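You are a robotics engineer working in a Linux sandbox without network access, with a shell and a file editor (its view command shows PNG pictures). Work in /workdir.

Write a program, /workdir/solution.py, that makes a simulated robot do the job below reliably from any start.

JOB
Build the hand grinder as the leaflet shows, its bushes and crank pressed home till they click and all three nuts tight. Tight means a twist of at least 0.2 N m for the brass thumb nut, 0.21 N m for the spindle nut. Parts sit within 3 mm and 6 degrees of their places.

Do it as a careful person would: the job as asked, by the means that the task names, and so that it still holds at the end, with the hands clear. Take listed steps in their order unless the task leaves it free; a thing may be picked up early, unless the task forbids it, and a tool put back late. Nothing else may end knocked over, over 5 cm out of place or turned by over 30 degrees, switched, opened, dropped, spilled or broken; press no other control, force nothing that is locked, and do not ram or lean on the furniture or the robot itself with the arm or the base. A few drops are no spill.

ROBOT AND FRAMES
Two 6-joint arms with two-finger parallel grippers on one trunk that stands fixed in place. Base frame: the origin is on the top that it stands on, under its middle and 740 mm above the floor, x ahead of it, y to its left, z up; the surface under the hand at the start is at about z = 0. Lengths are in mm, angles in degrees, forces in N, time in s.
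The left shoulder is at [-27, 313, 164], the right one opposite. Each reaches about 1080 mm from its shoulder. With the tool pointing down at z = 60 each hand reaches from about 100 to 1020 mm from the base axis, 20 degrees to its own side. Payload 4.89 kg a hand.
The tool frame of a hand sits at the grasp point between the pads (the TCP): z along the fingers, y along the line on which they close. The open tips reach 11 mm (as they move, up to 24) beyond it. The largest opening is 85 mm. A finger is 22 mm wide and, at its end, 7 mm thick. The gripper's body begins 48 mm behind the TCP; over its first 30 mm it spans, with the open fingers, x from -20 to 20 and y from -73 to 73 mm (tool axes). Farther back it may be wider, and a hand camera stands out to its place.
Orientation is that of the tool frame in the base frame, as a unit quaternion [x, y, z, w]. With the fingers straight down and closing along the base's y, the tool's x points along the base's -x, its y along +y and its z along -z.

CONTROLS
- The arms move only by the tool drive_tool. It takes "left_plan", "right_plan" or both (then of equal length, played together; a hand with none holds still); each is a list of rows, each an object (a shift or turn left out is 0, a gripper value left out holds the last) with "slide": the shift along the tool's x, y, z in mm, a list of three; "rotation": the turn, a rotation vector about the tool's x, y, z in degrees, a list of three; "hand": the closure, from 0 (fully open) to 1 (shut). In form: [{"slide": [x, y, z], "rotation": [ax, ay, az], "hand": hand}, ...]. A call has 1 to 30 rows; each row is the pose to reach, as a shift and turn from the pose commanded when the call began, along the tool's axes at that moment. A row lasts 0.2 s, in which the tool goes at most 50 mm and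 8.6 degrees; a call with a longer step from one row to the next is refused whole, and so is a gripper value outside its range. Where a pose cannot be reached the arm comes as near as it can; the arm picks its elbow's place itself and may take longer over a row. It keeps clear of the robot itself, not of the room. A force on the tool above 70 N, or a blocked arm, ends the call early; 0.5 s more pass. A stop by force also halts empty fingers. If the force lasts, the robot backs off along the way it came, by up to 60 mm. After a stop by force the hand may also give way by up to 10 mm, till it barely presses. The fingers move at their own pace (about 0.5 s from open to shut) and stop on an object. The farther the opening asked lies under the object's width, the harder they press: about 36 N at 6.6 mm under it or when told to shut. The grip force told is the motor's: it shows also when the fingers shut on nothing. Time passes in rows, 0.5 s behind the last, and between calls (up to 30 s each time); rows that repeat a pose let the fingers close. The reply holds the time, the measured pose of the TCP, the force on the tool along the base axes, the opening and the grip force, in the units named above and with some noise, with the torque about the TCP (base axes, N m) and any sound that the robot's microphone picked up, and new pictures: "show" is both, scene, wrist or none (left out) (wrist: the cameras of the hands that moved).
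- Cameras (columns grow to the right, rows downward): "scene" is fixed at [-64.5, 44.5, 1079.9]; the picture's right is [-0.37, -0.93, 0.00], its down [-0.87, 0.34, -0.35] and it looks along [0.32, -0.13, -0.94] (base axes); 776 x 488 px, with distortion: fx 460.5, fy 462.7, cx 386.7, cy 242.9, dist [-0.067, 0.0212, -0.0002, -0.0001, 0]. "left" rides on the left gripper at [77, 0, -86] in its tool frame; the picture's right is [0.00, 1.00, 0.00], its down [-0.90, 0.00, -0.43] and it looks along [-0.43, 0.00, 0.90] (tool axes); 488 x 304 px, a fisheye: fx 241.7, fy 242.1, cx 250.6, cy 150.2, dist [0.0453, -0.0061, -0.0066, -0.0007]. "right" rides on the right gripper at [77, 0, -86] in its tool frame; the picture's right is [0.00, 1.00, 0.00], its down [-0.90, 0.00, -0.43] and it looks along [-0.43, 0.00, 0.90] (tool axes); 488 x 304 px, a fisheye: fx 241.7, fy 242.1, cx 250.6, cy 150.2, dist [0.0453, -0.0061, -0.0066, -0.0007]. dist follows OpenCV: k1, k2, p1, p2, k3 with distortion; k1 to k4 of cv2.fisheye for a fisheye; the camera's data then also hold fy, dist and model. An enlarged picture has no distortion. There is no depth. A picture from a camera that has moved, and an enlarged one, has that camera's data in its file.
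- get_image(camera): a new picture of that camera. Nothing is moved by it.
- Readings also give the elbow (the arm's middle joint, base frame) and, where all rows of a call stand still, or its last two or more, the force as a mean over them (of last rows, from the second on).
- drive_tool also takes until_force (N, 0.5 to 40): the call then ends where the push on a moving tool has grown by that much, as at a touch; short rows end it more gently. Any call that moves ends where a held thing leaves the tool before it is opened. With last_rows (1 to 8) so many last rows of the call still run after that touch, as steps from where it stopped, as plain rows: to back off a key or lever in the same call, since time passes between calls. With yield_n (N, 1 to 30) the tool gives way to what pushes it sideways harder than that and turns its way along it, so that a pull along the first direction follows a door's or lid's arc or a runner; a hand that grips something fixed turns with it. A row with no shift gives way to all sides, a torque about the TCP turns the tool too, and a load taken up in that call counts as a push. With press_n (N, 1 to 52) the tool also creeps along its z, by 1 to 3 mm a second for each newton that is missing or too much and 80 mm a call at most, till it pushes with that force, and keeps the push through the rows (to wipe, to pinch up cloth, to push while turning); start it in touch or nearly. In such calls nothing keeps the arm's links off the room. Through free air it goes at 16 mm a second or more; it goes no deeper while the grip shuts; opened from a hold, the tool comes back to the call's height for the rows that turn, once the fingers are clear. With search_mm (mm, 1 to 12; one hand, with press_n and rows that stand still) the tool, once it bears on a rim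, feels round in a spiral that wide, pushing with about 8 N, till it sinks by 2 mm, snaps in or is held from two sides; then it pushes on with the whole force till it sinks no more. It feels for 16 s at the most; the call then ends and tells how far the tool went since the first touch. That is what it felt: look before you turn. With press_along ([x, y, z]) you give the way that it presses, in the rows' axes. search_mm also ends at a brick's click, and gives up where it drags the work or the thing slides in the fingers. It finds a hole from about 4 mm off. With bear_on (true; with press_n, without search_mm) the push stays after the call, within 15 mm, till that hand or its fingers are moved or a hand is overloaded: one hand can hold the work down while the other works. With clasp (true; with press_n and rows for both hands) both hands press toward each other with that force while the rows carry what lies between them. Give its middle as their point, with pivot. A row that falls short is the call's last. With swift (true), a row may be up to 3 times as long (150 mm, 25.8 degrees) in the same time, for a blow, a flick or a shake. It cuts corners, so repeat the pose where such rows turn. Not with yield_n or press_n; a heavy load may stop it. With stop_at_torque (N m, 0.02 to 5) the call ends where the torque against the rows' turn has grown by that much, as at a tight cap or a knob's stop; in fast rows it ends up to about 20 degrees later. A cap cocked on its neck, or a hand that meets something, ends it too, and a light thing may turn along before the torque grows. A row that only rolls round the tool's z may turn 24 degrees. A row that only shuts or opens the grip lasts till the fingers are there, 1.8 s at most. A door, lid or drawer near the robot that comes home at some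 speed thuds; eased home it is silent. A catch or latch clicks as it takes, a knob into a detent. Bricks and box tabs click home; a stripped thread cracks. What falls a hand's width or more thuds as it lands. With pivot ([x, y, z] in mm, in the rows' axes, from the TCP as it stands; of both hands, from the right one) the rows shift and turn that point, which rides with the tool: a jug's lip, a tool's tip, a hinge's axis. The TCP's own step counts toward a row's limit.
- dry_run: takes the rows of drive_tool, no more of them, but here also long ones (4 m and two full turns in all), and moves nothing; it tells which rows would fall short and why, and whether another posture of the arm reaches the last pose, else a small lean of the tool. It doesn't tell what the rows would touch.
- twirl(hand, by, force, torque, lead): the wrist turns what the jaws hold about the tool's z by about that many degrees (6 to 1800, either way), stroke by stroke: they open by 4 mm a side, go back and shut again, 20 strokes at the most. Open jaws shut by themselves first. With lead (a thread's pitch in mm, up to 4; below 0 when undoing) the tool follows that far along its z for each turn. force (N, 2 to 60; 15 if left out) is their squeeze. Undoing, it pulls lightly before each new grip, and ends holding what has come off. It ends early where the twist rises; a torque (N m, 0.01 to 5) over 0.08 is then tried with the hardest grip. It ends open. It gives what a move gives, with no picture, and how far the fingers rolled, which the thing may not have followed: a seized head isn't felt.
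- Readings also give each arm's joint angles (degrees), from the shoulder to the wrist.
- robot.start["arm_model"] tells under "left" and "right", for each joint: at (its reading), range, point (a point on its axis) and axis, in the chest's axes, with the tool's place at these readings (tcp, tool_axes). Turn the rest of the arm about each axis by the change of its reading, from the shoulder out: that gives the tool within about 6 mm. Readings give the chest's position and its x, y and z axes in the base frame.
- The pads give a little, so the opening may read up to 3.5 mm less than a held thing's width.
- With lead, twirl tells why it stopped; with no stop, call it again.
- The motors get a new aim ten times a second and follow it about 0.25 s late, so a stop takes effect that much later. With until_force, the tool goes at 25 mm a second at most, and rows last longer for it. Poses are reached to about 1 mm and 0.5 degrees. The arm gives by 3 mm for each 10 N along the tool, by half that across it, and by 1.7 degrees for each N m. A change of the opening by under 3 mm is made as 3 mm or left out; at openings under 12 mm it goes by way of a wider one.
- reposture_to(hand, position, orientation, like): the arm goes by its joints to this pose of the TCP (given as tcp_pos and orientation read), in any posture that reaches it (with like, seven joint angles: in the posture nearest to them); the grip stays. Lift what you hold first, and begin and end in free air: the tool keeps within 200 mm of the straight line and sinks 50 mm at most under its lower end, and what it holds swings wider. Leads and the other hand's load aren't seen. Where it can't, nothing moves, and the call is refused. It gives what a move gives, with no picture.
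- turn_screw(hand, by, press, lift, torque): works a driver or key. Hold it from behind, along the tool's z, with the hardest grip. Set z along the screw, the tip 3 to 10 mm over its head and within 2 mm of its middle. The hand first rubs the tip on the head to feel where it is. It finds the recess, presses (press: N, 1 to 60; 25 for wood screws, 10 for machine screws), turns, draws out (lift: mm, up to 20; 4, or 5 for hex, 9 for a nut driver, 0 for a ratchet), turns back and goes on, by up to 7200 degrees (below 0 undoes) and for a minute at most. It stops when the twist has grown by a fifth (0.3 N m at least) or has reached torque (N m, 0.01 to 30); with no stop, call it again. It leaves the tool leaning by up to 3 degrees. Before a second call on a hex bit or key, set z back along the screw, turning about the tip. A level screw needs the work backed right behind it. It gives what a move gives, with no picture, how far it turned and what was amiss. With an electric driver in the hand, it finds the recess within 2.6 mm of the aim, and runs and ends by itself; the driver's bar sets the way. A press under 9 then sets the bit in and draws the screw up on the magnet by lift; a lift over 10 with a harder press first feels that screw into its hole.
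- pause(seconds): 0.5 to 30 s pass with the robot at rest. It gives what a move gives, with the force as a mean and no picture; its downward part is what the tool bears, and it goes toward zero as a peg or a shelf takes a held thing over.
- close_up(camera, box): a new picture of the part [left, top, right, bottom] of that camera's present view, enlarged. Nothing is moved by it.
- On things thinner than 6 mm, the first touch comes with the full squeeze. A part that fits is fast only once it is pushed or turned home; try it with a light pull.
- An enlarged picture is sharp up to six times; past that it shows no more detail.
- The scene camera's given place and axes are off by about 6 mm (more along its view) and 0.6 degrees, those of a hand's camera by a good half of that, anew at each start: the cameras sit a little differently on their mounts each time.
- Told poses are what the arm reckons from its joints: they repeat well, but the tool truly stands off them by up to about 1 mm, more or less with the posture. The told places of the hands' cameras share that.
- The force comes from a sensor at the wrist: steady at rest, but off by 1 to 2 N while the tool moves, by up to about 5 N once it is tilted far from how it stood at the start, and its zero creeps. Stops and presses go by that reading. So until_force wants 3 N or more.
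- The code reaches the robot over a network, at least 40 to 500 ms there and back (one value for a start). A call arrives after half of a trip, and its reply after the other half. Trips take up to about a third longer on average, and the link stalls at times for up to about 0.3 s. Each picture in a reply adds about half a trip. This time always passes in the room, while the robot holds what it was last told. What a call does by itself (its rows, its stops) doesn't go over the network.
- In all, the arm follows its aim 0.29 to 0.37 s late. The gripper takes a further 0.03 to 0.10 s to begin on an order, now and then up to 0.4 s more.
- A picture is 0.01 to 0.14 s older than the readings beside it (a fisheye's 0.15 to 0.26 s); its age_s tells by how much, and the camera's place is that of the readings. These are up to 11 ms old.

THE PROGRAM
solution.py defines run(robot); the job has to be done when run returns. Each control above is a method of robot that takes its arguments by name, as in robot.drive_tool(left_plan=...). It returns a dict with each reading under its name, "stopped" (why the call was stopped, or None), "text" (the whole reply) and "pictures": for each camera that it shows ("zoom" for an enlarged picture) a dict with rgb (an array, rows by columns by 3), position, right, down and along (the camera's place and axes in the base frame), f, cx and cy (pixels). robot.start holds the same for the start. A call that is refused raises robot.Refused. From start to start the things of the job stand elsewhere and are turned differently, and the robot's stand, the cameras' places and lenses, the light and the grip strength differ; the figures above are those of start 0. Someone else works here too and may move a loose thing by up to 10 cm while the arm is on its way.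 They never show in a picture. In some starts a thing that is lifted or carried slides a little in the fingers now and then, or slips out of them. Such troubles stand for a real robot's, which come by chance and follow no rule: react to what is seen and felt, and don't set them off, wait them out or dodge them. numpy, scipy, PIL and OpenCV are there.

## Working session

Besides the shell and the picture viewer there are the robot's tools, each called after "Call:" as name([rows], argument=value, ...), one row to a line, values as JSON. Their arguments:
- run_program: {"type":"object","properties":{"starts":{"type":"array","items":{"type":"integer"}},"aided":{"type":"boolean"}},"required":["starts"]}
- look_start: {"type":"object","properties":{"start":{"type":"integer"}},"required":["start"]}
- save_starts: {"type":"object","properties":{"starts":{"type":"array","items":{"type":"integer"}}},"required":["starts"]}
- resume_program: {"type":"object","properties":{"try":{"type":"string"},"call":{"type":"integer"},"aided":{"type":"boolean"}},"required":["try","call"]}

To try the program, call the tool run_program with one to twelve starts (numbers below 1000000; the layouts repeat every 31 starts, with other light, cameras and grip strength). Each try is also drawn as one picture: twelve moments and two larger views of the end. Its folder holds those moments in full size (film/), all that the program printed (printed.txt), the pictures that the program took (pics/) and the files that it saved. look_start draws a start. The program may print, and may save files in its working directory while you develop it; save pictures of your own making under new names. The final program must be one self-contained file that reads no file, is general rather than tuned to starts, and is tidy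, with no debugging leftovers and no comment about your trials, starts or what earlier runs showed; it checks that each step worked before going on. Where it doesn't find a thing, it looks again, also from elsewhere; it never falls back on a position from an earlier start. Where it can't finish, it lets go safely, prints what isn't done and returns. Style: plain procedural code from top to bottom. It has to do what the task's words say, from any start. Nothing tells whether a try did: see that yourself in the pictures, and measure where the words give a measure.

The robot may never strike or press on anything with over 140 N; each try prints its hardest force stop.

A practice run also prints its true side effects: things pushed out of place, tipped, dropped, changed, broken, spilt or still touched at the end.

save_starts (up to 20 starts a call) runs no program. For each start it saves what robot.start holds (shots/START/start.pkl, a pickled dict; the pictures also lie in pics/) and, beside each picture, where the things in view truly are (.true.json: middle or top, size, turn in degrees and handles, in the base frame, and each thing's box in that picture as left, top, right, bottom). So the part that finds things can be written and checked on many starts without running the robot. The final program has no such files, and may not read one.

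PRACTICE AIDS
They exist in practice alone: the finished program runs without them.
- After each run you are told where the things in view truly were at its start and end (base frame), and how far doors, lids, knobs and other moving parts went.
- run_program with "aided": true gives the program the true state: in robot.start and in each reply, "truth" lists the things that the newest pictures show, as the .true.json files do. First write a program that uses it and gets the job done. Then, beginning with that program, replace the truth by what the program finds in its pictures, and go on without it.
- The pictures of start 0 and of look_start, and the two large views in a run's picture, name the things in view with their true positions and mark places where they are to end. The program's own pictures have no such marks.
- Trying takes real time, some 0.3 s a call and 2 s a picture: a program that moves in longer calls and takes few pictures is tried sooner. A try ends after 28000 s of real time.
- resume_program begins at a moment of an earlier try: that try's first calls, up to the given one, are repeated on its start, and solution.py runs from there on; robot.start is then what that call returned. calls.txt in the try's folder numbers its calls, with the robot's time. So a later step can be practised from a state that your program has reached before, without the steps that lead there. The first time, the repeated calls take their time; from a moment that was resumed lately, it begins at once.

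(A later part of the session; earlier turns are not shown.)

Call:
run_program(starts=[261,308,283,299,300,301,302,305,306,309])

```text
start 261: the program ran to its end; ended at 2246 s after 954 calls; force stops 0; side effects: none; picture: runs/070_start261/film.png
truly, at the start (base frame, mm): grinder bed middle [193.0, -187.0, 49.0], turned -100.0 degrees; drive gear middle [200.0, 99.0, 46.0], turned 42.0 degrees; double gear middle [340.0, 412.0, 31.0], turned 138.0 degrees; pinion spindle middle [158.0, 177.0, 12.0], turned 56.0 degrees; spacer pillar middle [462.0, -226.0, 50.0], turned -98.0 degrees; spacer pillar middle [454.0, -280.0, 50.0], turned -98.0 degrees; bridge bar middle [395.0, 14.0, 5.0], turned 120.0 degrees; steel flange middle [301.0, -497.0, 4.0], turned -42.0 degrees; small grindstone middle [337.0, -394.0, 8.0], turned -67.0 degrees; steel flange middle [628.0, -415.0, 4.0], turned -71.0 degrees; tool rest middle [473.0, -508.0, 42.0], turned -18.0 degrees; bronze bush middle [233.0, 274.0, 11.0], turned -87.0 degrees; bronze bush middle [295.0, -60.0, 11.0], turned -77.0 degrees; bronze bush middle [435.0, 255.0, 11.0], turned 83.0 degrees; brass thumb nut middle [440.0, -162.0, 7.0], turned -136.0 degrees; brass thumb nut middle [352.0, -282.0, 7.0], turned 8.0 degrees
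truly, at the end (base frame, mm): grinder bed middle [220.0, -166.0, 49.0], turned -83.0 degrees; drive gear middle [224.0, -119.0, 66.0], turned -10.0 degrees; double gear middle [230.0, -165.0, 54.0], turned 37.0 degrees; pinion spindle middle [234.0, -211.0, 76.0], turned 151.0 degrees; spacer pillar middle [240.0, -256.0, 43.0], turned -62.0 degrees; spacer pillar middle [219.0, -74.0, 43.0], turned -62.0 degrees; bridge bar middle [229.0, -165.0, 76.0], turned 97.0 degrees; steel flange middle [234.0, -211.0, 87.0], turned 8.0 degrees; small grindstone middle [234.0, -211.0, 99.0], turned -64.0 degrees; steel flange middle [234.0, -211.0, 111.0], turned -127.0 degrees; tool rest middle [191.0, -216.0, 57.0], turned 97.0 degrees; bronze bush middle [229.0, -165.0, 27.0], turned -126.0 degrees; bronze bush middle [235.0, -211.0, 27.0], turned -146.0 degrees; bronze bush middle [224.0, -120.0, 27.0], turned 38.0 degrees; brass thumb nut middle [218.0, -74.0, 88.0], turned -147.0 degrees; brass thumb nut middle [240.0, -257.0, 88.0], turned -64.0 degrees
The grinder is built.

start 308: the program ran to its end; ended at 2258 s after 996 calls; force stops 0; side effects: none; picture: runs/070_start308/film.png
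truly, at the start (base frame, mm): grinder bed middle [286.0, 0.0, 49.0], turned -90.0 degrees; drive gear middle [124.0, 160.0, 46.0], turned 14.0 degrees; double gear middle [470.0, 248.0, 31.0], turned -174.0 degrees; pinion spindle middle [288.0, 191.0, 56.0], turned 157.0 degrees; spacer pillar middle [446.0, -157.0, 50.0], turned -95.0 degrees; spacer pillar middle [441.0, -212.0, 50.0], turned -95.0 degrees; bridge bar middle [429.0, -2.0, 5.0], turned -104.0 degrees; steel flange middle [332.0, -233.0, 4.0], turned 15.0 degrees; small grindstone middle [321.0, -406.0, 8.0], turned -18.0 degrees; steel flange middle [162.0, -179.0, 4.0], turned 161.0 degrees; tool rest middle [302.0, -163.0, 42.0], turned 153.0 degrees; bronze bush middle [173.0, -91.0, 11.0], turned 63.0 degrees; bronze bush middle [201.0, 63.0, 11.0], turned -116.0 degrees; bronze bush middle [528.0, 298.0, 11.0], turned -171.0 degrees; brass thumb nut middle [154.0, -363.0, 7.0], turned -103.0 degrees; brass thumb nut middle [198.0, 1.0, 7.0], turned -71.0 degrees
truly, at the end (base frame, mm): grinder bed middle [286.0, 0.0, 49.0], turned -90.0 degrees; drive gear middle [294.0, 47.0, 66.0], turned -172.0 degrees; double gear middle [295.0, 0.0, 54.0], turned 127.0 degrees; pinion spindle middle [295.0, -46.0, 76.0], turned 3.0 degrees; spacer pillar middle [294.0, 92.0, 43.0], turned -64.0 degrees; spacer pillar middle [295.0, -92.0, 43.0], turned -59.0 degrees; bridge bar middle [295.0, 1.0, 76.0], turned -90.0 degrees; steel flange middle [295.0, -45.0, 111.0], turned -35.0 degrees; small grindstone middle [295.0, -45.0, 99.0], turned -142.0 degrees; steel flange middle [294.0, -45.0, 87.0], turned 7.0 degrees; tool rest middle [250.0, -46.0, 57.0], turned 90.0 degrees; bronze bush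 middle [295.0, 0.0, 27.0], turned 63.0 degrees; bronze bush middle [295.0, -46.0, 27.0], turned -161.0 degrees; bronze bush middle [295.0, 46.0, 27.0], turned 128.0 degrees; brass thumb nut middle [294.0, 92.0, 88.0], turned 29.0 degrees; brass thumb nut middle [295.0, -92.0, 88.0], turned -145.0 degrees
The thumb nut isn't in its place yet.
The thumb nut isn't in its place yet.
The thumb nut isn't in its place yet.
The thumb nut isn't in its place yet.
The thumb nut isn't in its place yet.
The thumb nut isn't in its place yet.
The thumb nut isn't in its place yet.
The grinder is built.

start 283: the program ran to its end; ended at 2384 s after 1045 calls; force stops 0; side effects: none; picture: runs/070_start283/film.png
truly, at the start (base frame, mm): grinder bed middle [205.0, -48.0, 49.0], turned 78.0 degrees; drive gear middle [163.0, 214.0, 46.0], turned 107.0 degrees; double gear middle [521.0, 187.0, 34.0], turned 11.0 degrees; pinion spindle middle [323.0, -90.0, 56.0], turned 98.0 degrees; spacer pillar middle [439.0, -375.0, 50.0], turned -90.0 degrees; spacer pillar middle [439.0, -430.0, 50.0], turned -90.0 degrees; bridge bar middle [460.0, -196.0, 5.0], turned 93.0 degrees; steel flange middle [356.0, -318.0, 4.0], turned -113.0 degrees; small grindstone middle [274.0, -560.0, 8.0], turned 142.0 degrees; steel flange middle [258.0, -240.0, 4.0], turned -29.0 degrees; tool rest middle [529.0, -535.0, 42.0], turned 176.0 degrees; bronze bush middle [316.0, 10.0, 11.0], turned 53.0 degrees; bronze bush middle [317.0, 161.0, 11.0], turned 6.0 degrees; bronze bush middle [174.0, 125.0, 11.0], turned -136.0 degrees; brass thumb nut middle [109.0, -274.0, 7.0], turned 71.0 degrees; brass thumb nut middle [589.0, -465.0, 7.0], turned 149.0 degrees
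truly, at the end (base frame, mm): grinder bed middle [203.0, -48.0, 49.0], turned 78.0 degrees; drive gear middle [185.0, -91.0, 66.0], turned -3.0 degrees; double gear middle [194.0, -46.0, 54.0], turned 9.0 degrees; pinion spindle middle [204.0, -1.0, 76.0], turned -76.0 degrees; spacer pillar middle [213.0, 44.0, 43.0], turned 64.0 degrees; spacer pillar middle [176.0, -136.0, 43.0], turned 93.0 degrees; bridge bar middle [194.0, -46.0, 76.0], turned 78.0 degrees; steel flange middle [204.0, 0.0, 111.0], turned 104.0 degrees; small grindstone middle [204.0, 0.0, 99.0], turned 47.0 degrees; steel flange middle [204.0, -1.0, 87.0], turned 85.0 degrees; tool rest middle [247.0, -10.0, 57.0], turned 78.0 degrees; bronze bush middle [195.0, -46.0, 27.0], turned 14.0 degrees; bronze bush middle [185.0, -91.0, 27.0], turned -21.0 degrees; bronze bush middle [204.0, -1.0, 27.0], turned -43.0 degrees; brass thumb nut middle [214.0, 44.0, 88.0], turned 72.0 degrees; brass thumb nut middle [176.0, -136.0, 88.0], turned 66.0 degrees
The bush isn't in its place yet.
The bush has slipped out of the fingers.
The bush isn't in its place yet.
The bush has slipped out of the fingers.
The bush isn't in its place yet.
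The bush isn't in its place yet.
The pillar has slipped out of the fingers.
The pillar isn't in its place yet.
The pillar has slipped out of the fingers.
The pillar isn't in its place yet.
The crank isn't in its place yet.
The grinder is built.

start 299: the program ran to its end; ended at 1993 s after 898 calls; force stops 0; side effects: none; picture: runs/070_start299/film.png
truly, at the start (base frame, mm): grinder bed middle [246.0, -22.0, 49.0], turned 80.0 degrees; drive gear middle [69.0, 113.0, 46.0], turned -87.0 degrees; double gear middle [509.0, 233.0, 34.0], turned -13.0 degrees; pinion spindle middle [216.0, 189.0, 56.0], turned 34.0 degrees; spacer pillar middle [374.0, -211.0, 50.0], turned -87.0 degrees; spacer pillar middle [377.0, -266.0, 50.0], turned -87.0 degrees; bridge bar middle [390.0, -56.0, 5.0], turned -94.0 degrees; steel flange middle [459.0, -11.0, 4.0], turned 19.0 degrees; small grindstone middle [495.0, -418.0, 8.0], turned 66.0 degrees; steel flange middle [289.0, -274.0, 4.0], turned 107.0 degrees; tool rest middle [287.0, -558.0, 42.0], turned 14.0 degrees; bronze bush middle [302.0, 217.0, 11.0], turned -41.0 degrees; bronze bush middle [171.0, 124.0, 11.0], turned 175.0 degrees; bronze bush middle [127.0, 227.0, 11.0], turned 7.0 degrees; brass thumb nut middle [450.0, -264.0, 7.0], turned -10.0 degrees; brass thumb nut middle [123.0, -279.0, 7.0], turned -4.0 degrees
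truly, at the end (base frame, mm): grinder bed middle [245.0, -22.0, 49.0], turned 80.0 degrees; drive gear middle [228.0, -65.0, 66.0], turned 145.0 degrees; double gear middle [236.0, -20.0, 54.0], turned -142.0 degrees; pinion spindle middle [244.0, 25.0, 76.0], turned -87.0 degrees; spacer pillar middle [219.0, -110.0, 43.0], turned -68.0 degrees; spacer pillar middle [253.0, 70.0, 43.0], turned -26.0 degrees; bridge bar middle [236.0, -20.0, 76.0], turned -100.0 degrees; steel flange middle [245.0, 25.0, 87.0], turned -29.0 degrees; small grindstone middle [244.0, 25.0, 99.0], turned 33.0 degrees; steel flange middle [244.0, 25.0, 111.0], turned -16.0 degrees; tool rest middle [287.0, 17.0, 57.0], turned 80.0 degrees; bronze bush middle [236.0, -20.0, 27.0], turned -79.0 degrees; bronze bush middle [244.0, 25.0, 27.0], turned -151.0 degrees; bronze bush middle [227.0, -65.0, 27.0], turned -49.0 degrees; brass thumb nut middle [219.0, -111.0, 88.0], turned -6.0 degrees; brass thumb nut middle [252.0, 70.0, 88.0], turned -15.0 degrees
The double gear isn't in its place yet.
The grinder is built.

start 300: the program ran to its end; ended at 1957 s after 845 calls; force stops 0; side effects: none; picture: runs/070_start300/film.png
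truly, at the start (base frame, mm): grinder bed middle [225.0, 108.0, 49.0], turned -96.0 degrees; drive gear middle [271.0, 412.0, 46.0], turned 98.0 degrees; double gear middle [99.0, 187.0, 34.0], turned 17.0 degrees; pinion spindle middle [423.0, 298.0, 56.0], turned -132.0 degrees; spacer pillar middle [364.0, -171.0, 50.0], turned -88.0 degrees; spacer pillar middle [366.0, -226.0, 50.0], turned -88.0 degrees; bridge bar middle [382.0, -17.0, 5.0], turned -72.0 degrees; steel flange middle [41.0, -91.0, 4.0], turned 118.0 degrees; small grindstone middle [238.0, -299.0, 8.0], turned -154.0 degrees; steel flange middle [154.0, -181.0, 4.0], turned -91.0 degrees; tool rest middle [289.0, -220.0, 42.0], turned 37.0 degrees; bronze bush middle [110.0, 296.0, 11.0], turned -90.0 degrees; bronze bush middle [161.0, 310.0, 11.0], turned 141.0 degrees; bronze bush middle [327.0, 139.0, 11.0], turned -35.0 degrees; brass thumb nut middle [99.0, 2.0, 7.0], turned 179.0 degrees; brass thumb nut middle [104.0, -276.0, 7.0], turned -130.0 degrees
truly, at the end (base frame, mm): grinder bed middle [224.0, 109.0, 49.0], turned -96.0 degrees; drive gear middle [238.0, 154.0, 66.0], turned -78.0 degrees; double gear middle [234.0, 108.0, 54.0], turned 175.0 degrees; pinion spindle middle [228.0, 62.0, 76.0], turned 153.0 degrees; spacer pillar middle [224.0, 16.0, 43.0], turned -105.0 degrees; spacer pillar middle [243.0, 199.0, 43.0], turned -34.0 degrees; bridge bar middle [234.0, 108.0, 76.0], turned -96.0 degrees; small grindstone middle [228.0, 62.0, 99.0], turned -120.0 degrees; steel flange middle [228.0, 62.0, 111.0], turned -57.0 degrees; tool rest middle [184.0, 67.0, 57.0], turned 84.0 degrees; bronze bush middle [228.0, 62.0, 27.0], turned -57.0 degrees; brass thumb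 nut middle [224.0, 16.0, 88.0], turned 126.0 degrees; brass thumb nut middle [243.0, 199.0, 88.0], turned -109.0 degrees; spindle nut middle [228.0, 62.0, 122.0], turned 88.0 degrees; hand crank middle [241.0, 173.0, 126.0], turned -97.0 degrees; peg block middle [368.0, -271.0, 18.0], turned -88.0 degrees
The bush isn't in its place yet.
The bush isn't in its place yet.
The bush isn't in its place yet.
The bush isn't in its place yet.
The grinder is built.

start 301: the program ran to its end; ended at 2238 s after 933 calls; force stops 0; side effects: none; picture: runs/070_start301/film.png
truly, at the start (base frame, mm): grinder bed middle [311.0, -48.0, 49.0], turned -94.0 degrees; drive gear middle [355.0, 377.0, 46.0], turned 26.0 degrees; double gear middle [490.0, 256.0, 34.0], turned -150.0 degrees; pinion spindle middle [109.0, 118.0, 56.0], turned 67.0 degrees; spacer pillar middle [450.0, -260.0, 50.0], turned -87.0 degrees; spacer pillar middle [453.0, -315.0, 50.0], turned -87.0 degrees; bridge bar middle [420.0, -92.0, 5.0], turned -91.0 degrees; steel flange middle [52.0, -196.0, 4.0], turned -80.0 degrees; small grindstone middle [156.0, -101.0, 8.0], turned 101.0 degrees; steel flange middle [181.0, -231.0, 4.0], turned -103.0 degrees; tool rest middle [292.0, -217.0, 42.0], turned 27.0 degrees; bronze bush middle [479.0, -109.0, 11.0], turned -40.0 degrees; bronze bush middle [190.0, 245.0, 11.0], turned 125.0 degrees; bronze bush middle [230.0, 166.0, 11.0], turned 164.0 degrees; brass thumb nut middle [257.0, -463.0, 7.0], turned -36.0 degrees; brass thumb nut middle [361.0, -248.0, 7.0], turned -177.0 degrees
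truly, at the end (base frame, mm): grinder bed middle [310.0, -48.0, 49.0], turned -95.0 degrees; drive gear middle [323.0, -3.0, 66.0], turned 166.0 degrees; double gear middle [319.0, -49.0, 54.0], turned 32.0 degrees; pinion spindle middle [315.0, -95.0, 76.0], turned 150.0 degrees; spacer pillar middle [311.0, -141.0, 43.0], turned -47.0 degrees; spacer pillar middle [327.0, 43.0, 43.0], turned -47.0 degrees; bridge bar middle [319.0, -49.0, 76.0], turned -95.0 degrees; steel flange middle [315.0, -95.0, 111.0], turned 42.0 degrees; small grindstone middle [315.0, -95.0, 99.0], turned -166.0 degrees; steel flange middle [315.0, -95.0, 87.0], turned -54.0 degrees; tool rest middle [271.0, -92.0, 57.0], turned 85.0 degrees; bronze bush middle [315.0, -95.0, 27.0], turned -1.0 degrees; bronze bush middle [323.0, -3.0, 27.0], turned 89.0 degrees; bronze bush middle [319.0, -49.0, 27.0], turned 144.0 degrees; brass thumb nut middle [327.0, 43.0, 88.0], turned 3.0 degrees; brass thumb nut middle [311.0, -141.0, 88.0], turned 179.0 degrees
The grinder is built.

start 302: the program ran to its end; ended at 2000 s after 824 calls; force stops 0; side effects: none; picture: runs/070_start302/film.png
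truly, at the start (base frame, mm): grinder bed middle [153.0, 99.0, 49.0], turned -113.0 degrees; drive gear middle [419.0, 399.0, 46.0], turned 71.0 degrees; double gear middle [323.0, 89.0, 34.0], turned 100.0 degrees; pinion spindle middle [286.0, 286.0, 56.0], turned -77.0 degrees; spacer pillar middle [390.0, -200.0, 50.0], turned -90.0 degrees; spacer pillar middle [390.0, -255.0, 50.0], turned -90.0 degrees; bridge bar middle [298.0, -100.0, 5.0], turned -80.0 degrees; steel flange middle [564.0, -291.0, 4.0], turned -16.0 degrees; small grindstone middle [512.0, -410.0, 8.0], turned 150.0 degrees; steel flange middle [220.0, -259.0, 4.0], turned -4.0 degrees; tool rest middle [316.0, -502.0, 42.0], turned -70.0 degrees; bronze bush middle [278.0, 162.0, 11.0], turned -143.0 degrees; bronze bush middle [501.0, 311.0, 11.0], turned -153.0 degrees; brass thumb nut middle [69.0, -96.0, 7.0], turned 27.0 degrees; brass thumb nut middle [156.0, -225.0, 7.0], turned -15.0 degrees; spindle nut middle [81.0, -232.0, 8.0], turned 129.0 degrees
truly, at the end (base frame, mm): grinder bed middle [152.0, 99.0, 49.0], turned -112.0 degrees; drive gear middle [178.0, 139.0, 66.0], turned -81.0 degrees; double gear middle [161.0, 95.0, 54.0], turned 103.0 degrees; pinion spindle middle [143.0, 53.0, 76.0], turned 35.0 degrees; spacer pillar middle [125.0, 10.0, 43.0], turned -113.0 degrees; spacer pillar middle [196.0, 180.0, 43.0], turned -38.0 degrees; bridge bar middle [161.0, 96.0, 76.0], turned -112.0 degrees; steel flange middle [143.0, 53.0, 111.0], turned -98.0 degrees; small grindstone middle [143.0, 53.0, 99.0], turned 84.0 degrees; steel flange middle [142.0, 53.0, 87.0], turned 169.0 degrees; tool rest middle [102.0, 70.0, 57.0], turned -112.0 degrees; bronze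 bush middle [143.0, 53.0, 27.0], turned -180.0 degrees; bronze bush middle [178.0, 138.0, 27.0], turned -44.0 degrees; brass thumb nut middle [125.0, 11.0, 88.0], turned -39.0 degrees; brass thumb nut middle [196.0, 181.0, 88.0], turned -7.0 degrees; spindle nut middle [143.0, 53.0, 122.0], turned -59.0 degrees
The bush isn't in its place yet.
The grinder is built.

start 305: the program ran to its end; ended at 2279 s after 898 calls; force stops 0; side effects: none; picture: runs/070_start305/film.png
truly, at the start (base frame, mm): grinder bed middle [238.0, -28.0, 49.0], turned -85.0 degrees; drive gear middle [320.0, 413.0, 46.0], turned -96.0 degrees; double gear middle [269.0, 177.0, 31.0], turned -69.0 degrees; pinion spindle middle [165.0, 335.0, 56.0], turned -9.0 degrees; spacer pillar middle [376.0, -161.0, 50.0], turned -86.0 degrees; spacer pillar middle [379.0, -216.0, 50.0], turned -86.0 degrees; bridge bar middle [348.0, 2.0, 5.0], turned -87.0 degrees; steel flange middle [124.0, -30.0, 4.0], turned -165.0 degrees; small grindstone middle [85.0, -120.0, 8.0], turned -39.0 degrees; steel flange middle [588.0, -250.0, 4.0], turned 37.0 degrees; tool rest middle [409.0, -436.0, 42.0], turned -65.0 degrees; bronze bush middle [401.0, -43.0, 11.0], turned 65.0 degrees; bronze bush middle [542.0, 298.0, 11.0], turned -1.0 degrees; bronze bush middle [213.0, 179.0, 11.0], turned -100.0 degrees; brass thumb nut middle [216.0, -225.0, 7.0], turned -124.0 degrees; brass thumb nut middle [171.0, -377.0, 7.0], turned 115.0 degrees
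truly, at the end (base frame, mm): grinder bed middle [237.0, -28.0, 49.0], turned -85.0 degrees; drive gear middle [243.0, 19.0, 66.0], turned 98.0 degrees; double gear middle [247.0, -27.0, 54.0], turned -140.0 degrees; pinion spindle middle [250.0, -73.0, 76.0], turned -42.0 degrees; spacer pillar middle [254.0, -119.0, 43.0], turned -97.0 degrees; spacer pillar middle [239.0, 64.0, 43.0], turned -37.0 degrees; bridge bar middle [247.0, -27.0, 76.0], turned -85.0 degrees; steel flange middle [250.0, -73.0, 87.0], turned 114.0 degrees; small grindstone middle [250.0, -73.0, 99.0], turned -31.0 degrees; steel flange middle [250.0, -73.0, 111.0], turned 45.0 degrees; tool rest middle [206.0, -76.0, 57.0], turned -86.0 degrees; bronze bush middle [250.0, -73.0, 27.0], turned 116.0 degrees; bronze bush middle [243.0, 19.0, 27.0], turned 4.0 degrees; bronze bush middle [246.0, -27.0, 27.0], turned -156.0 degrees; brass thumb nut middle [254.0, -119.0, 88.0], turned -150.0 degrees; brass thumb nut middle [239.0, 65.0, 88.0], turned 118.0 degrees
The bridge isn't in its place yet.
The tool rest isn't in its place yet.
The tool rest isn't in its place yet.
The grinder is built.

start 306: the program ran to its end; ended at 1887 s after 746 calls; force stops 0; side effects: none; picture: runs/070_start306/film.png
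truly, at the start (base frame, mm): grinder bed middle [89.0, -138.0, 49.0], turned 177.0 degrees; drive gear middle [282.0, 78.0, 46.0], turned 142.0 degrees; double gear middle [167.0, 134.0, 34.0], turned 92.0 degrees; pinion spindle middle [232.0, -246.0, 56.0], turned 47.0 degrees; spacer pillar middle [390.0, -300.0, 50.0], turned -90.0 degrees; spacer pillar middle [390.0, -355.0, 50.0], turned -90.0 degrees; bridge bar middle [384.0, -74.0, 5.0], turned -93.0 degrees; steel flange middle [302.0, -183.0, 4.0], turned -98.0 degrees; small grindstone middle [231.0, -388.0, 8.0], turned 60.0 degrees; steel flange middle [207.0, -535.0, 4.0], turned -15.0 degrees; tool rest middle [471.0, -485.0, 42.0], turned 26.0 degrees; bronze bush middle [168.0, 322.0, 11.0], turned 133.0 degrees; bronze bush middle [262.0, 240.0, 11.0], turned -151.0 degrees; bronze bush middle [206.0, -50.0, 11.0], turned 66.0 degrees; brass thumb nut middle [325.0, -127.0, 7.0], turned -113.0 degrees; brass thumb nut middle [367.0, -573.0, 7.0], turned 39.0 degrees
truly, at the end (base frame, mm): grinder bed middle [89.0, -139.0, 49.0], turned 177.0 degrees; drive gear middle [135.0, -150.0, 66.0], turned 132.0 degrees; double gear middle [88.0, -148.0, 54.0], turned -101.0 degrees; pinion spindle middle [43.0, -145.0, 76.0], turned 143.0 degrees; spacer pillar middle [-4.0, -143.0, 43.0], turned -41.0 degrees; spacer pillar middle [180.0, -152.0, 43.0], turned -33.0 degrees; bridge bar middle [88.0, -148.0, 76.0], turned 177.0 degrees; steel flange middle [42.0, -146.0, 87.0], turned -61.0 degrees; small grindstone middle [42.0, -145.0, 99.0], turned 157.0 degrees; steel flange middle [43.0, -145.0, 111.0], turned -170.0 degrees; tool rest middle [45.0, -101.0, 57.0], turned 177.0 degrees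; bronze bush middle [134.0, -150.0, 27.0], turned -4.0 degrees; bronze bush middle [89.0, -148.0, 27.0], turned 147.0 degrees; bronze bush middle [43.0, -145.0, 27.0], turned 63.0 degrees; brass thumb nut middle [-3.0, -143.0, 88.0], turned -146.0 degrees; brass thumb nut middle [180.0, -152.0, 88.0], turned 125.0 degrees
The pinion isn't in its place yet.
The grinder is built.

start 309: the program ran to its end; ended at 2300 s after 966 calls; force stops 0; side effects: none; picture: runs/070_start309/film.png
truly, at the start (base frame, mm): grinder bed middle [314.0, -41.0, 49.0], turned -96.0 degrees; drive gear middle [330.0, 260.0, 46.0], turned 150.0 degrees; double gear middle [511.0, 222.0, 31.0], turned 7.0 degrees; pinion spindle middle [177.0, 37.0, 56.0], turned 51.0 degrees; spacer pillar middle [383.0, -222.0, 50.0], turned -84.0 degrees; spacer pillar middle [389.0, -277.0, 50.0], turned -84.0 degrees; bridge bar middle [445.0, -52.0, 5.0], turned -91.0 degrees; steel flange middle [417.0, -509.0, 4.0], turned 121.0 degrees; small grindstone middle [173.0, -244.0, 8.0], turned 75.0 degrees; steel flange middle [209.0, -45.0, 4.0], turned -83.0 degrees; tool rest middle [554.0, -437.0, 42.0], turned 159.0 degrees; bronze bush middle [211.0, 170.0, 11.0], turned 96.0 degrees; bronze bush middle [270.0, 161.0, 11.0], turned -68.0 degrees; bronze bush middle [355.0, 445.0, 11.0], turned 122.0 degrees; brass thumb nut middle [264.0, -393.0, 7.0], turned -177.0 degrees; brass thumb nut middle [208.0, -99.0, 7.0], turned -61.0 degrees
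truly, at the end (base frame, mm): grinder bed middle [313.0, -41.0, 49.0], turned -97.0 degrees; drive gear middle [327.0, 3.0, 66.0], turned -27.0 degrees; double gear middle [323.0, -43.0, 54.0], turned 135.0 degrees; pinion spindle middle [317.0, -88.0, 76.0], turned -140.0 degrees; spacer pillar middle [333.0, 49.0, 43.0], turned -61.0 degrees; spacer pillar middle [311.0, -134.0, 43.0], turned -46.0 degrees; bridge bar middle [322.0, -42.0, 76.0], turned -97.0 degrees; steel flange middle [317.0, -88.0, 111.0], turned 12.0 degrees; small grindstone middle [317.0, -88.0, 99.0], turned -133.0 degrees; steel flange middle [317.0, -88.0, 87.0], turned 164.0 degrees; tool rest middle [273.0, -83.0, 57.0], turned 83.0 degrees; bronze bush middle [322.0, -42.0, 27.0], turned 89.0 degrees; bronze bush middle [317.0, -88.0, 27.0], turned -92.0 degrees; bronze bush middle [328.0, 3.0, 27.0], turned 40.0 degrees; brass thumb nut middle [333.0, 49.0, 88.0], turned -155.0 degrees; brass thumb nut middle [312.0, -134.0, 88.0], turned -114.0 degrees
The double gear has slipped out of the fingers.
The double gear isn't in its place yet.
The grinder is built.
```

```bash
cd /workdir; cmp solution.py tmp/solution_v6.py && cmp solution.py runs/070_start309/solution.py && echo "solution.py is the tried version"; cat dev/ends2.py; python3 dev/ends2.py $(ls runs | grep '^070_'); grep -c slipped runs/070_*/printed.txt
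```

```text
solution.py is the tried version
import sys,cv2,numpy as np,glob
ims=[]
for r in sys.argv[1:]:
    f=sorted(glob.glob(f'/workdir/runs/{r}/film/*.png'))[-1]
    im=cv2.imread(f); h=cv2.cvtColor(cv2.GaussianBlur(im,(0,0),1),cv2.COLOR_BGR2HSV)
    g=((h[...,0]>60)&(h[...,0]<90)&(h[...,1]>110)&(h[...,2]>25)).astype(np.float32)
    y,x=np.unravel_index(cv2.GaussianBlur(g,(0,0),14).argmax(),g.shape)
    c=cv2.copyMakeBorder(im,70,70,70,70,0)[y:y+140,x:x+140]
    c=cv2.resize((255*(c/255.)**0.65).astype(np.uint8),(420,420),interpolation=cv2.INTER_CUBIC)
    cv2.putText(c,r[-8:],(4,18),0,0.6,(0,255,255),2); ims.append(c)
while len(ims)%4: ims.append(ims[0]*0)
cv2.imwrite('/workdir/tmp/a.png',np.vstack([np.hstack(ims[i:i+4]) for i in range(0,len(ims),4)]))
runs/070_start261/printed.txt:0
runs/070_start283/printed.txt:4
runs/070_start299/printed.txt:0
runs/070_start300/printed.txt:0
runs/070_start301/printed.txt:0
runs/070_start302/printed.txt:0
runs/070_start305/printed.txt:0
runs/070_start306/printed.txt:0
runs/070_start308/printed.txt:0
runs/070_start309/printed.txt:1
```

View /workdir/tmp/a.png

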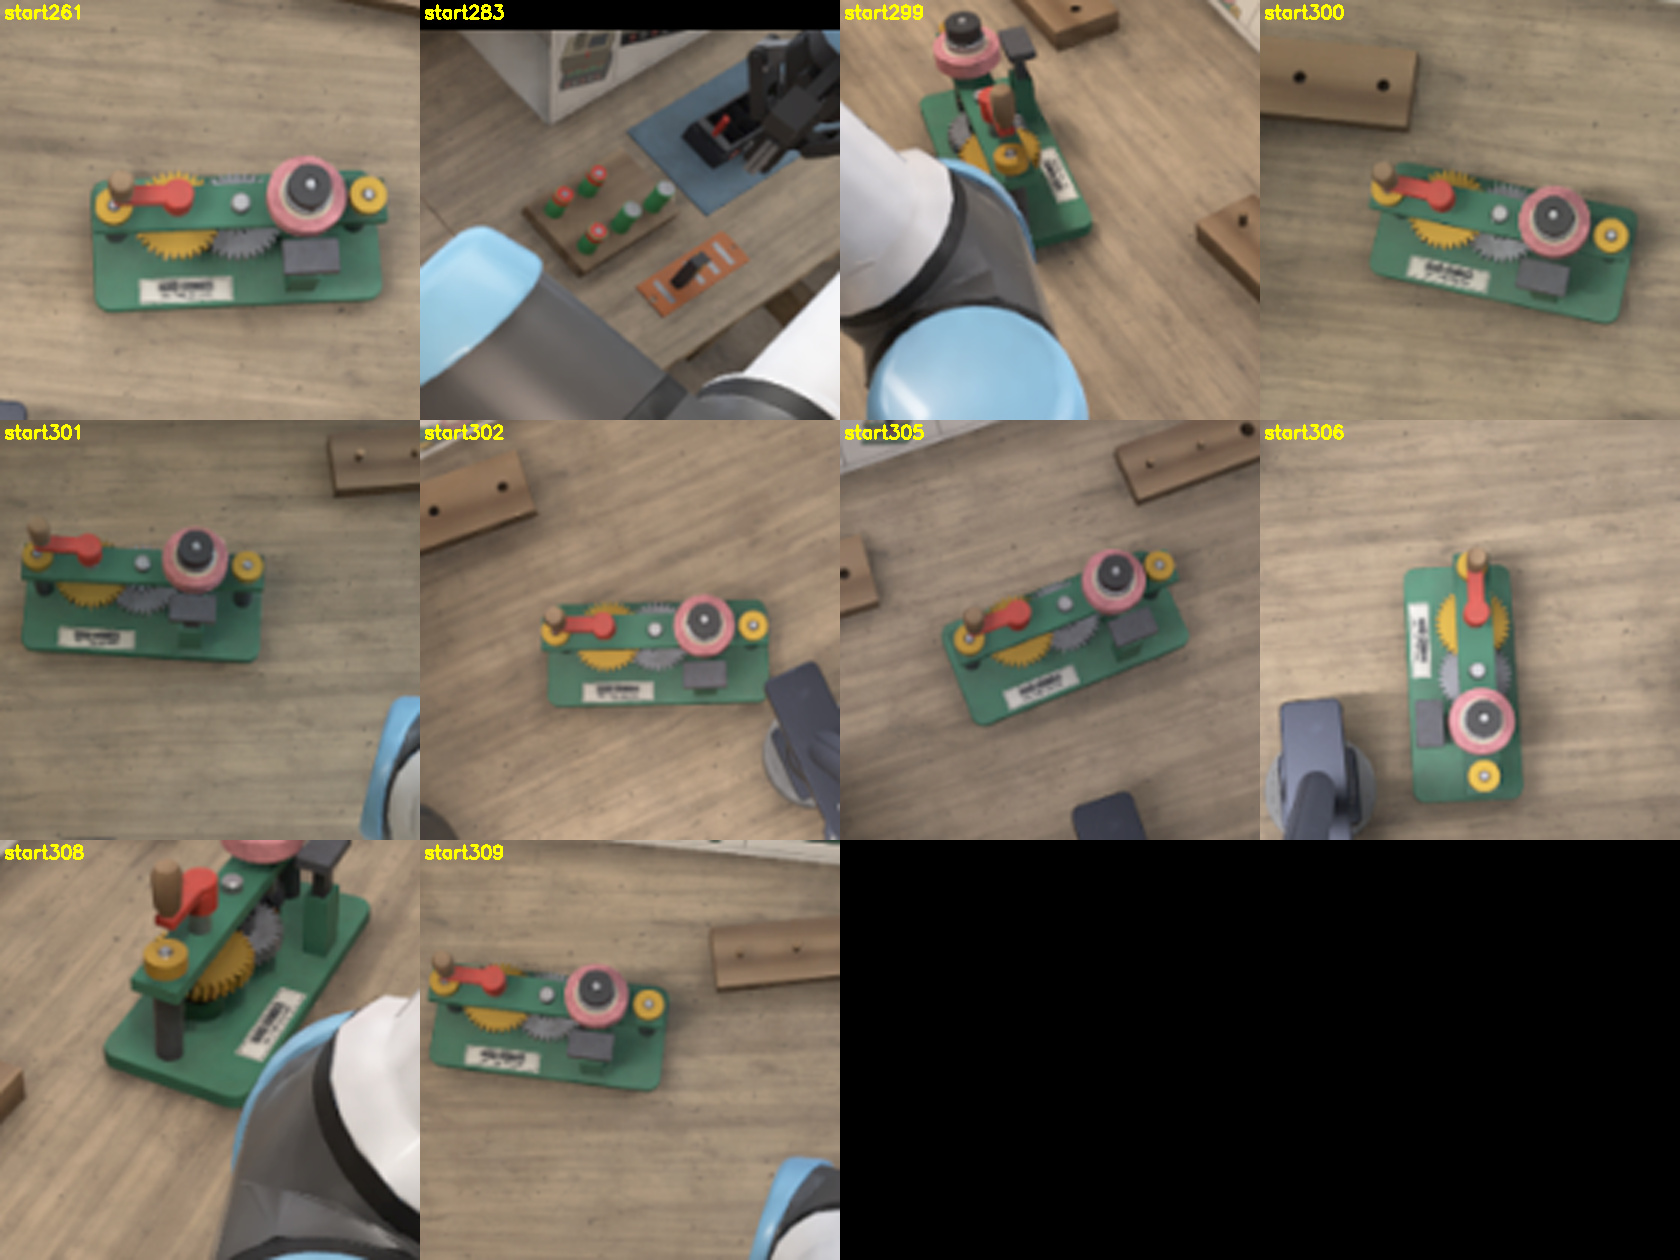

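```bash
cd /workdir; python3 - <<'E'
import cv2,glob,numpy as np
rows=[]
for r in ('070_start283','070_start308'):
    end=cv2.imread(sorted(glob.glob(f'runs/{r}/film/*.png'))[-1])
    zs=sorted(glob.glob(f'runs/{r}/pics/*_zoom.png'),key=lambda f:int(f.split('/')[-1].split('_')[0]))[-2:]
    ims=[cv2.resize(end,(880,550),interpolation=cv2.INTER_CUBIC)]+[cv2.resize(cv2.imread(f),(550,550),interpolation=cv2.INTER_AREA) for f in zs]
    row=(255*(np.hstack(ims)/255.)**0.75).astype(np.uint8); cv2.putText(row,r,(6,22),0,0.7,(0,255,255),2); rows.append(row)
cv2.imwrite('tmp/b.png',np.vstack(rows))
E
grep -nE "open\(|pickle|truth|imwrite|sys\.path" solution.py
```

```text
(no output)
```

View /workdir/tmp/b.png

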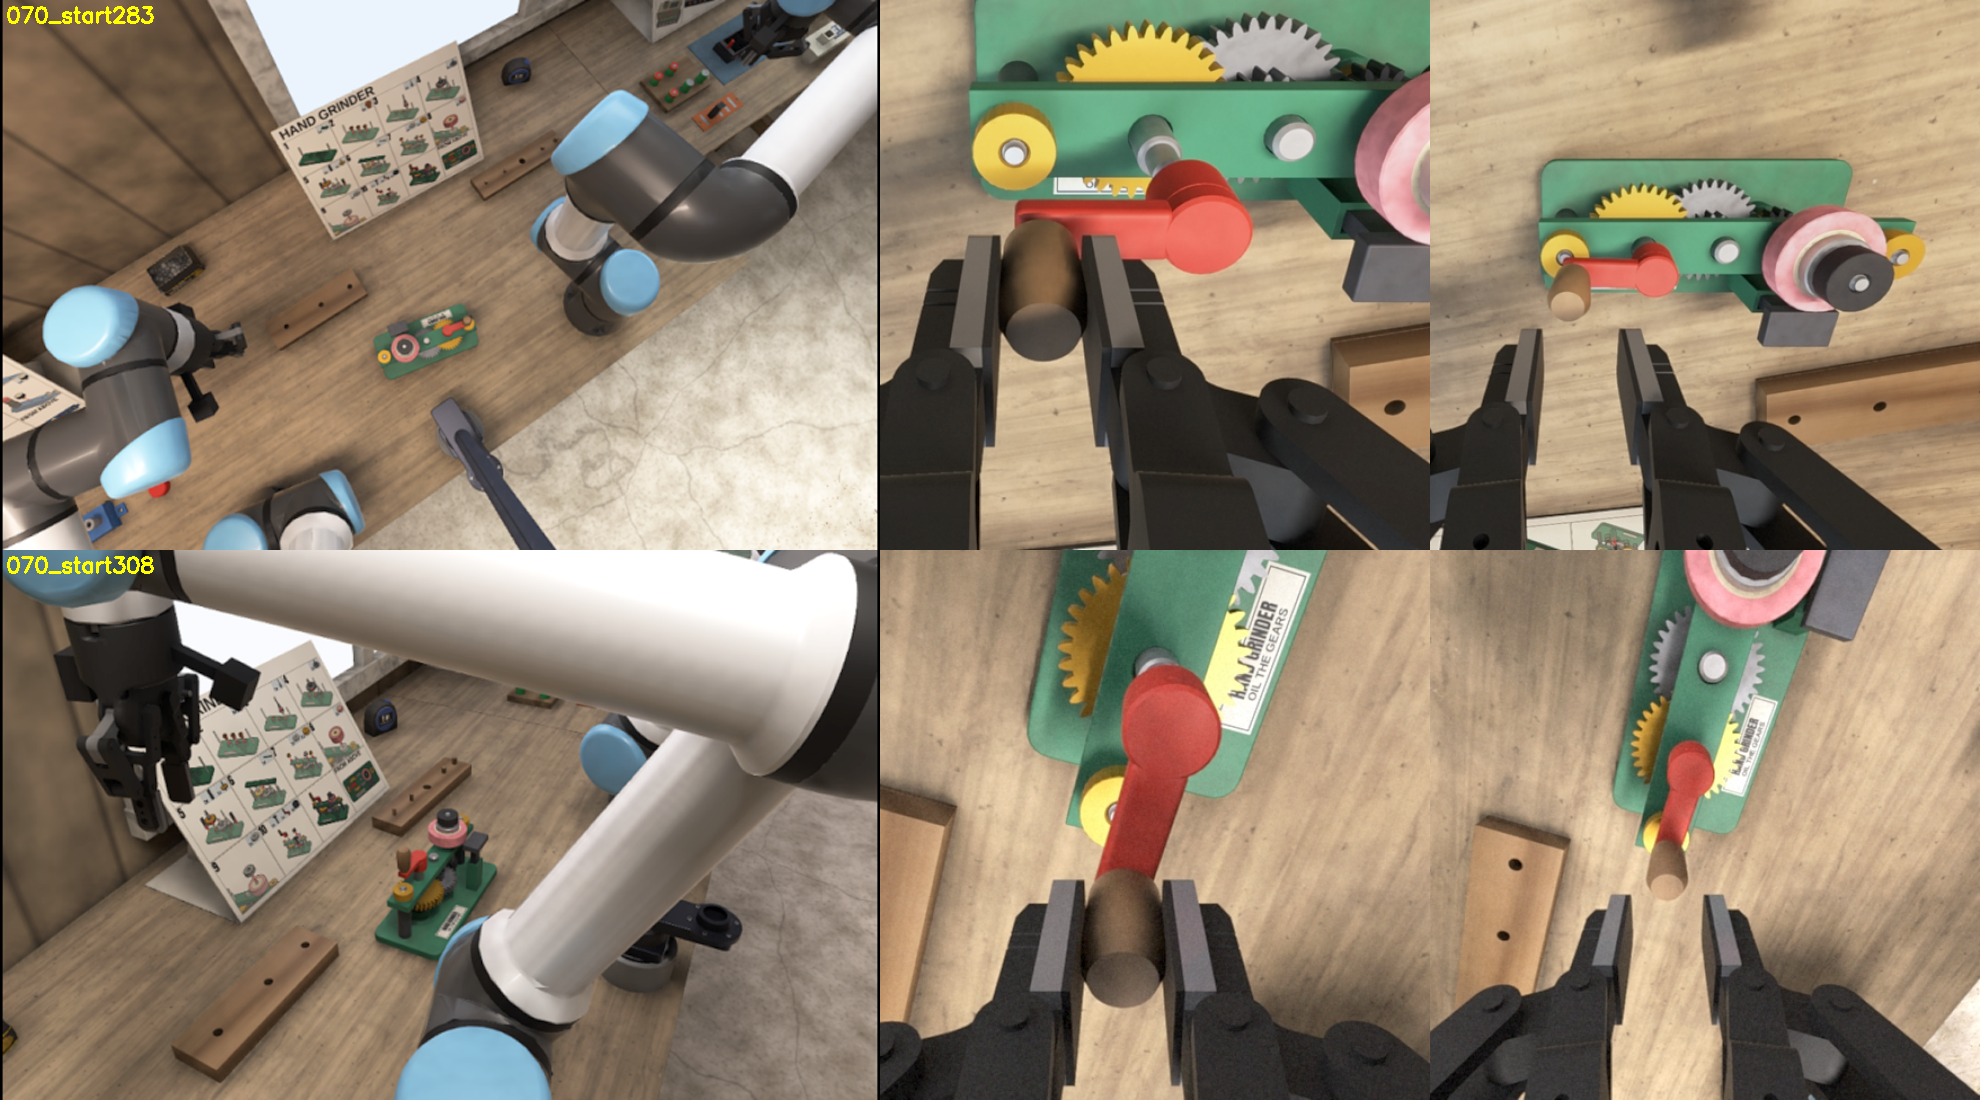

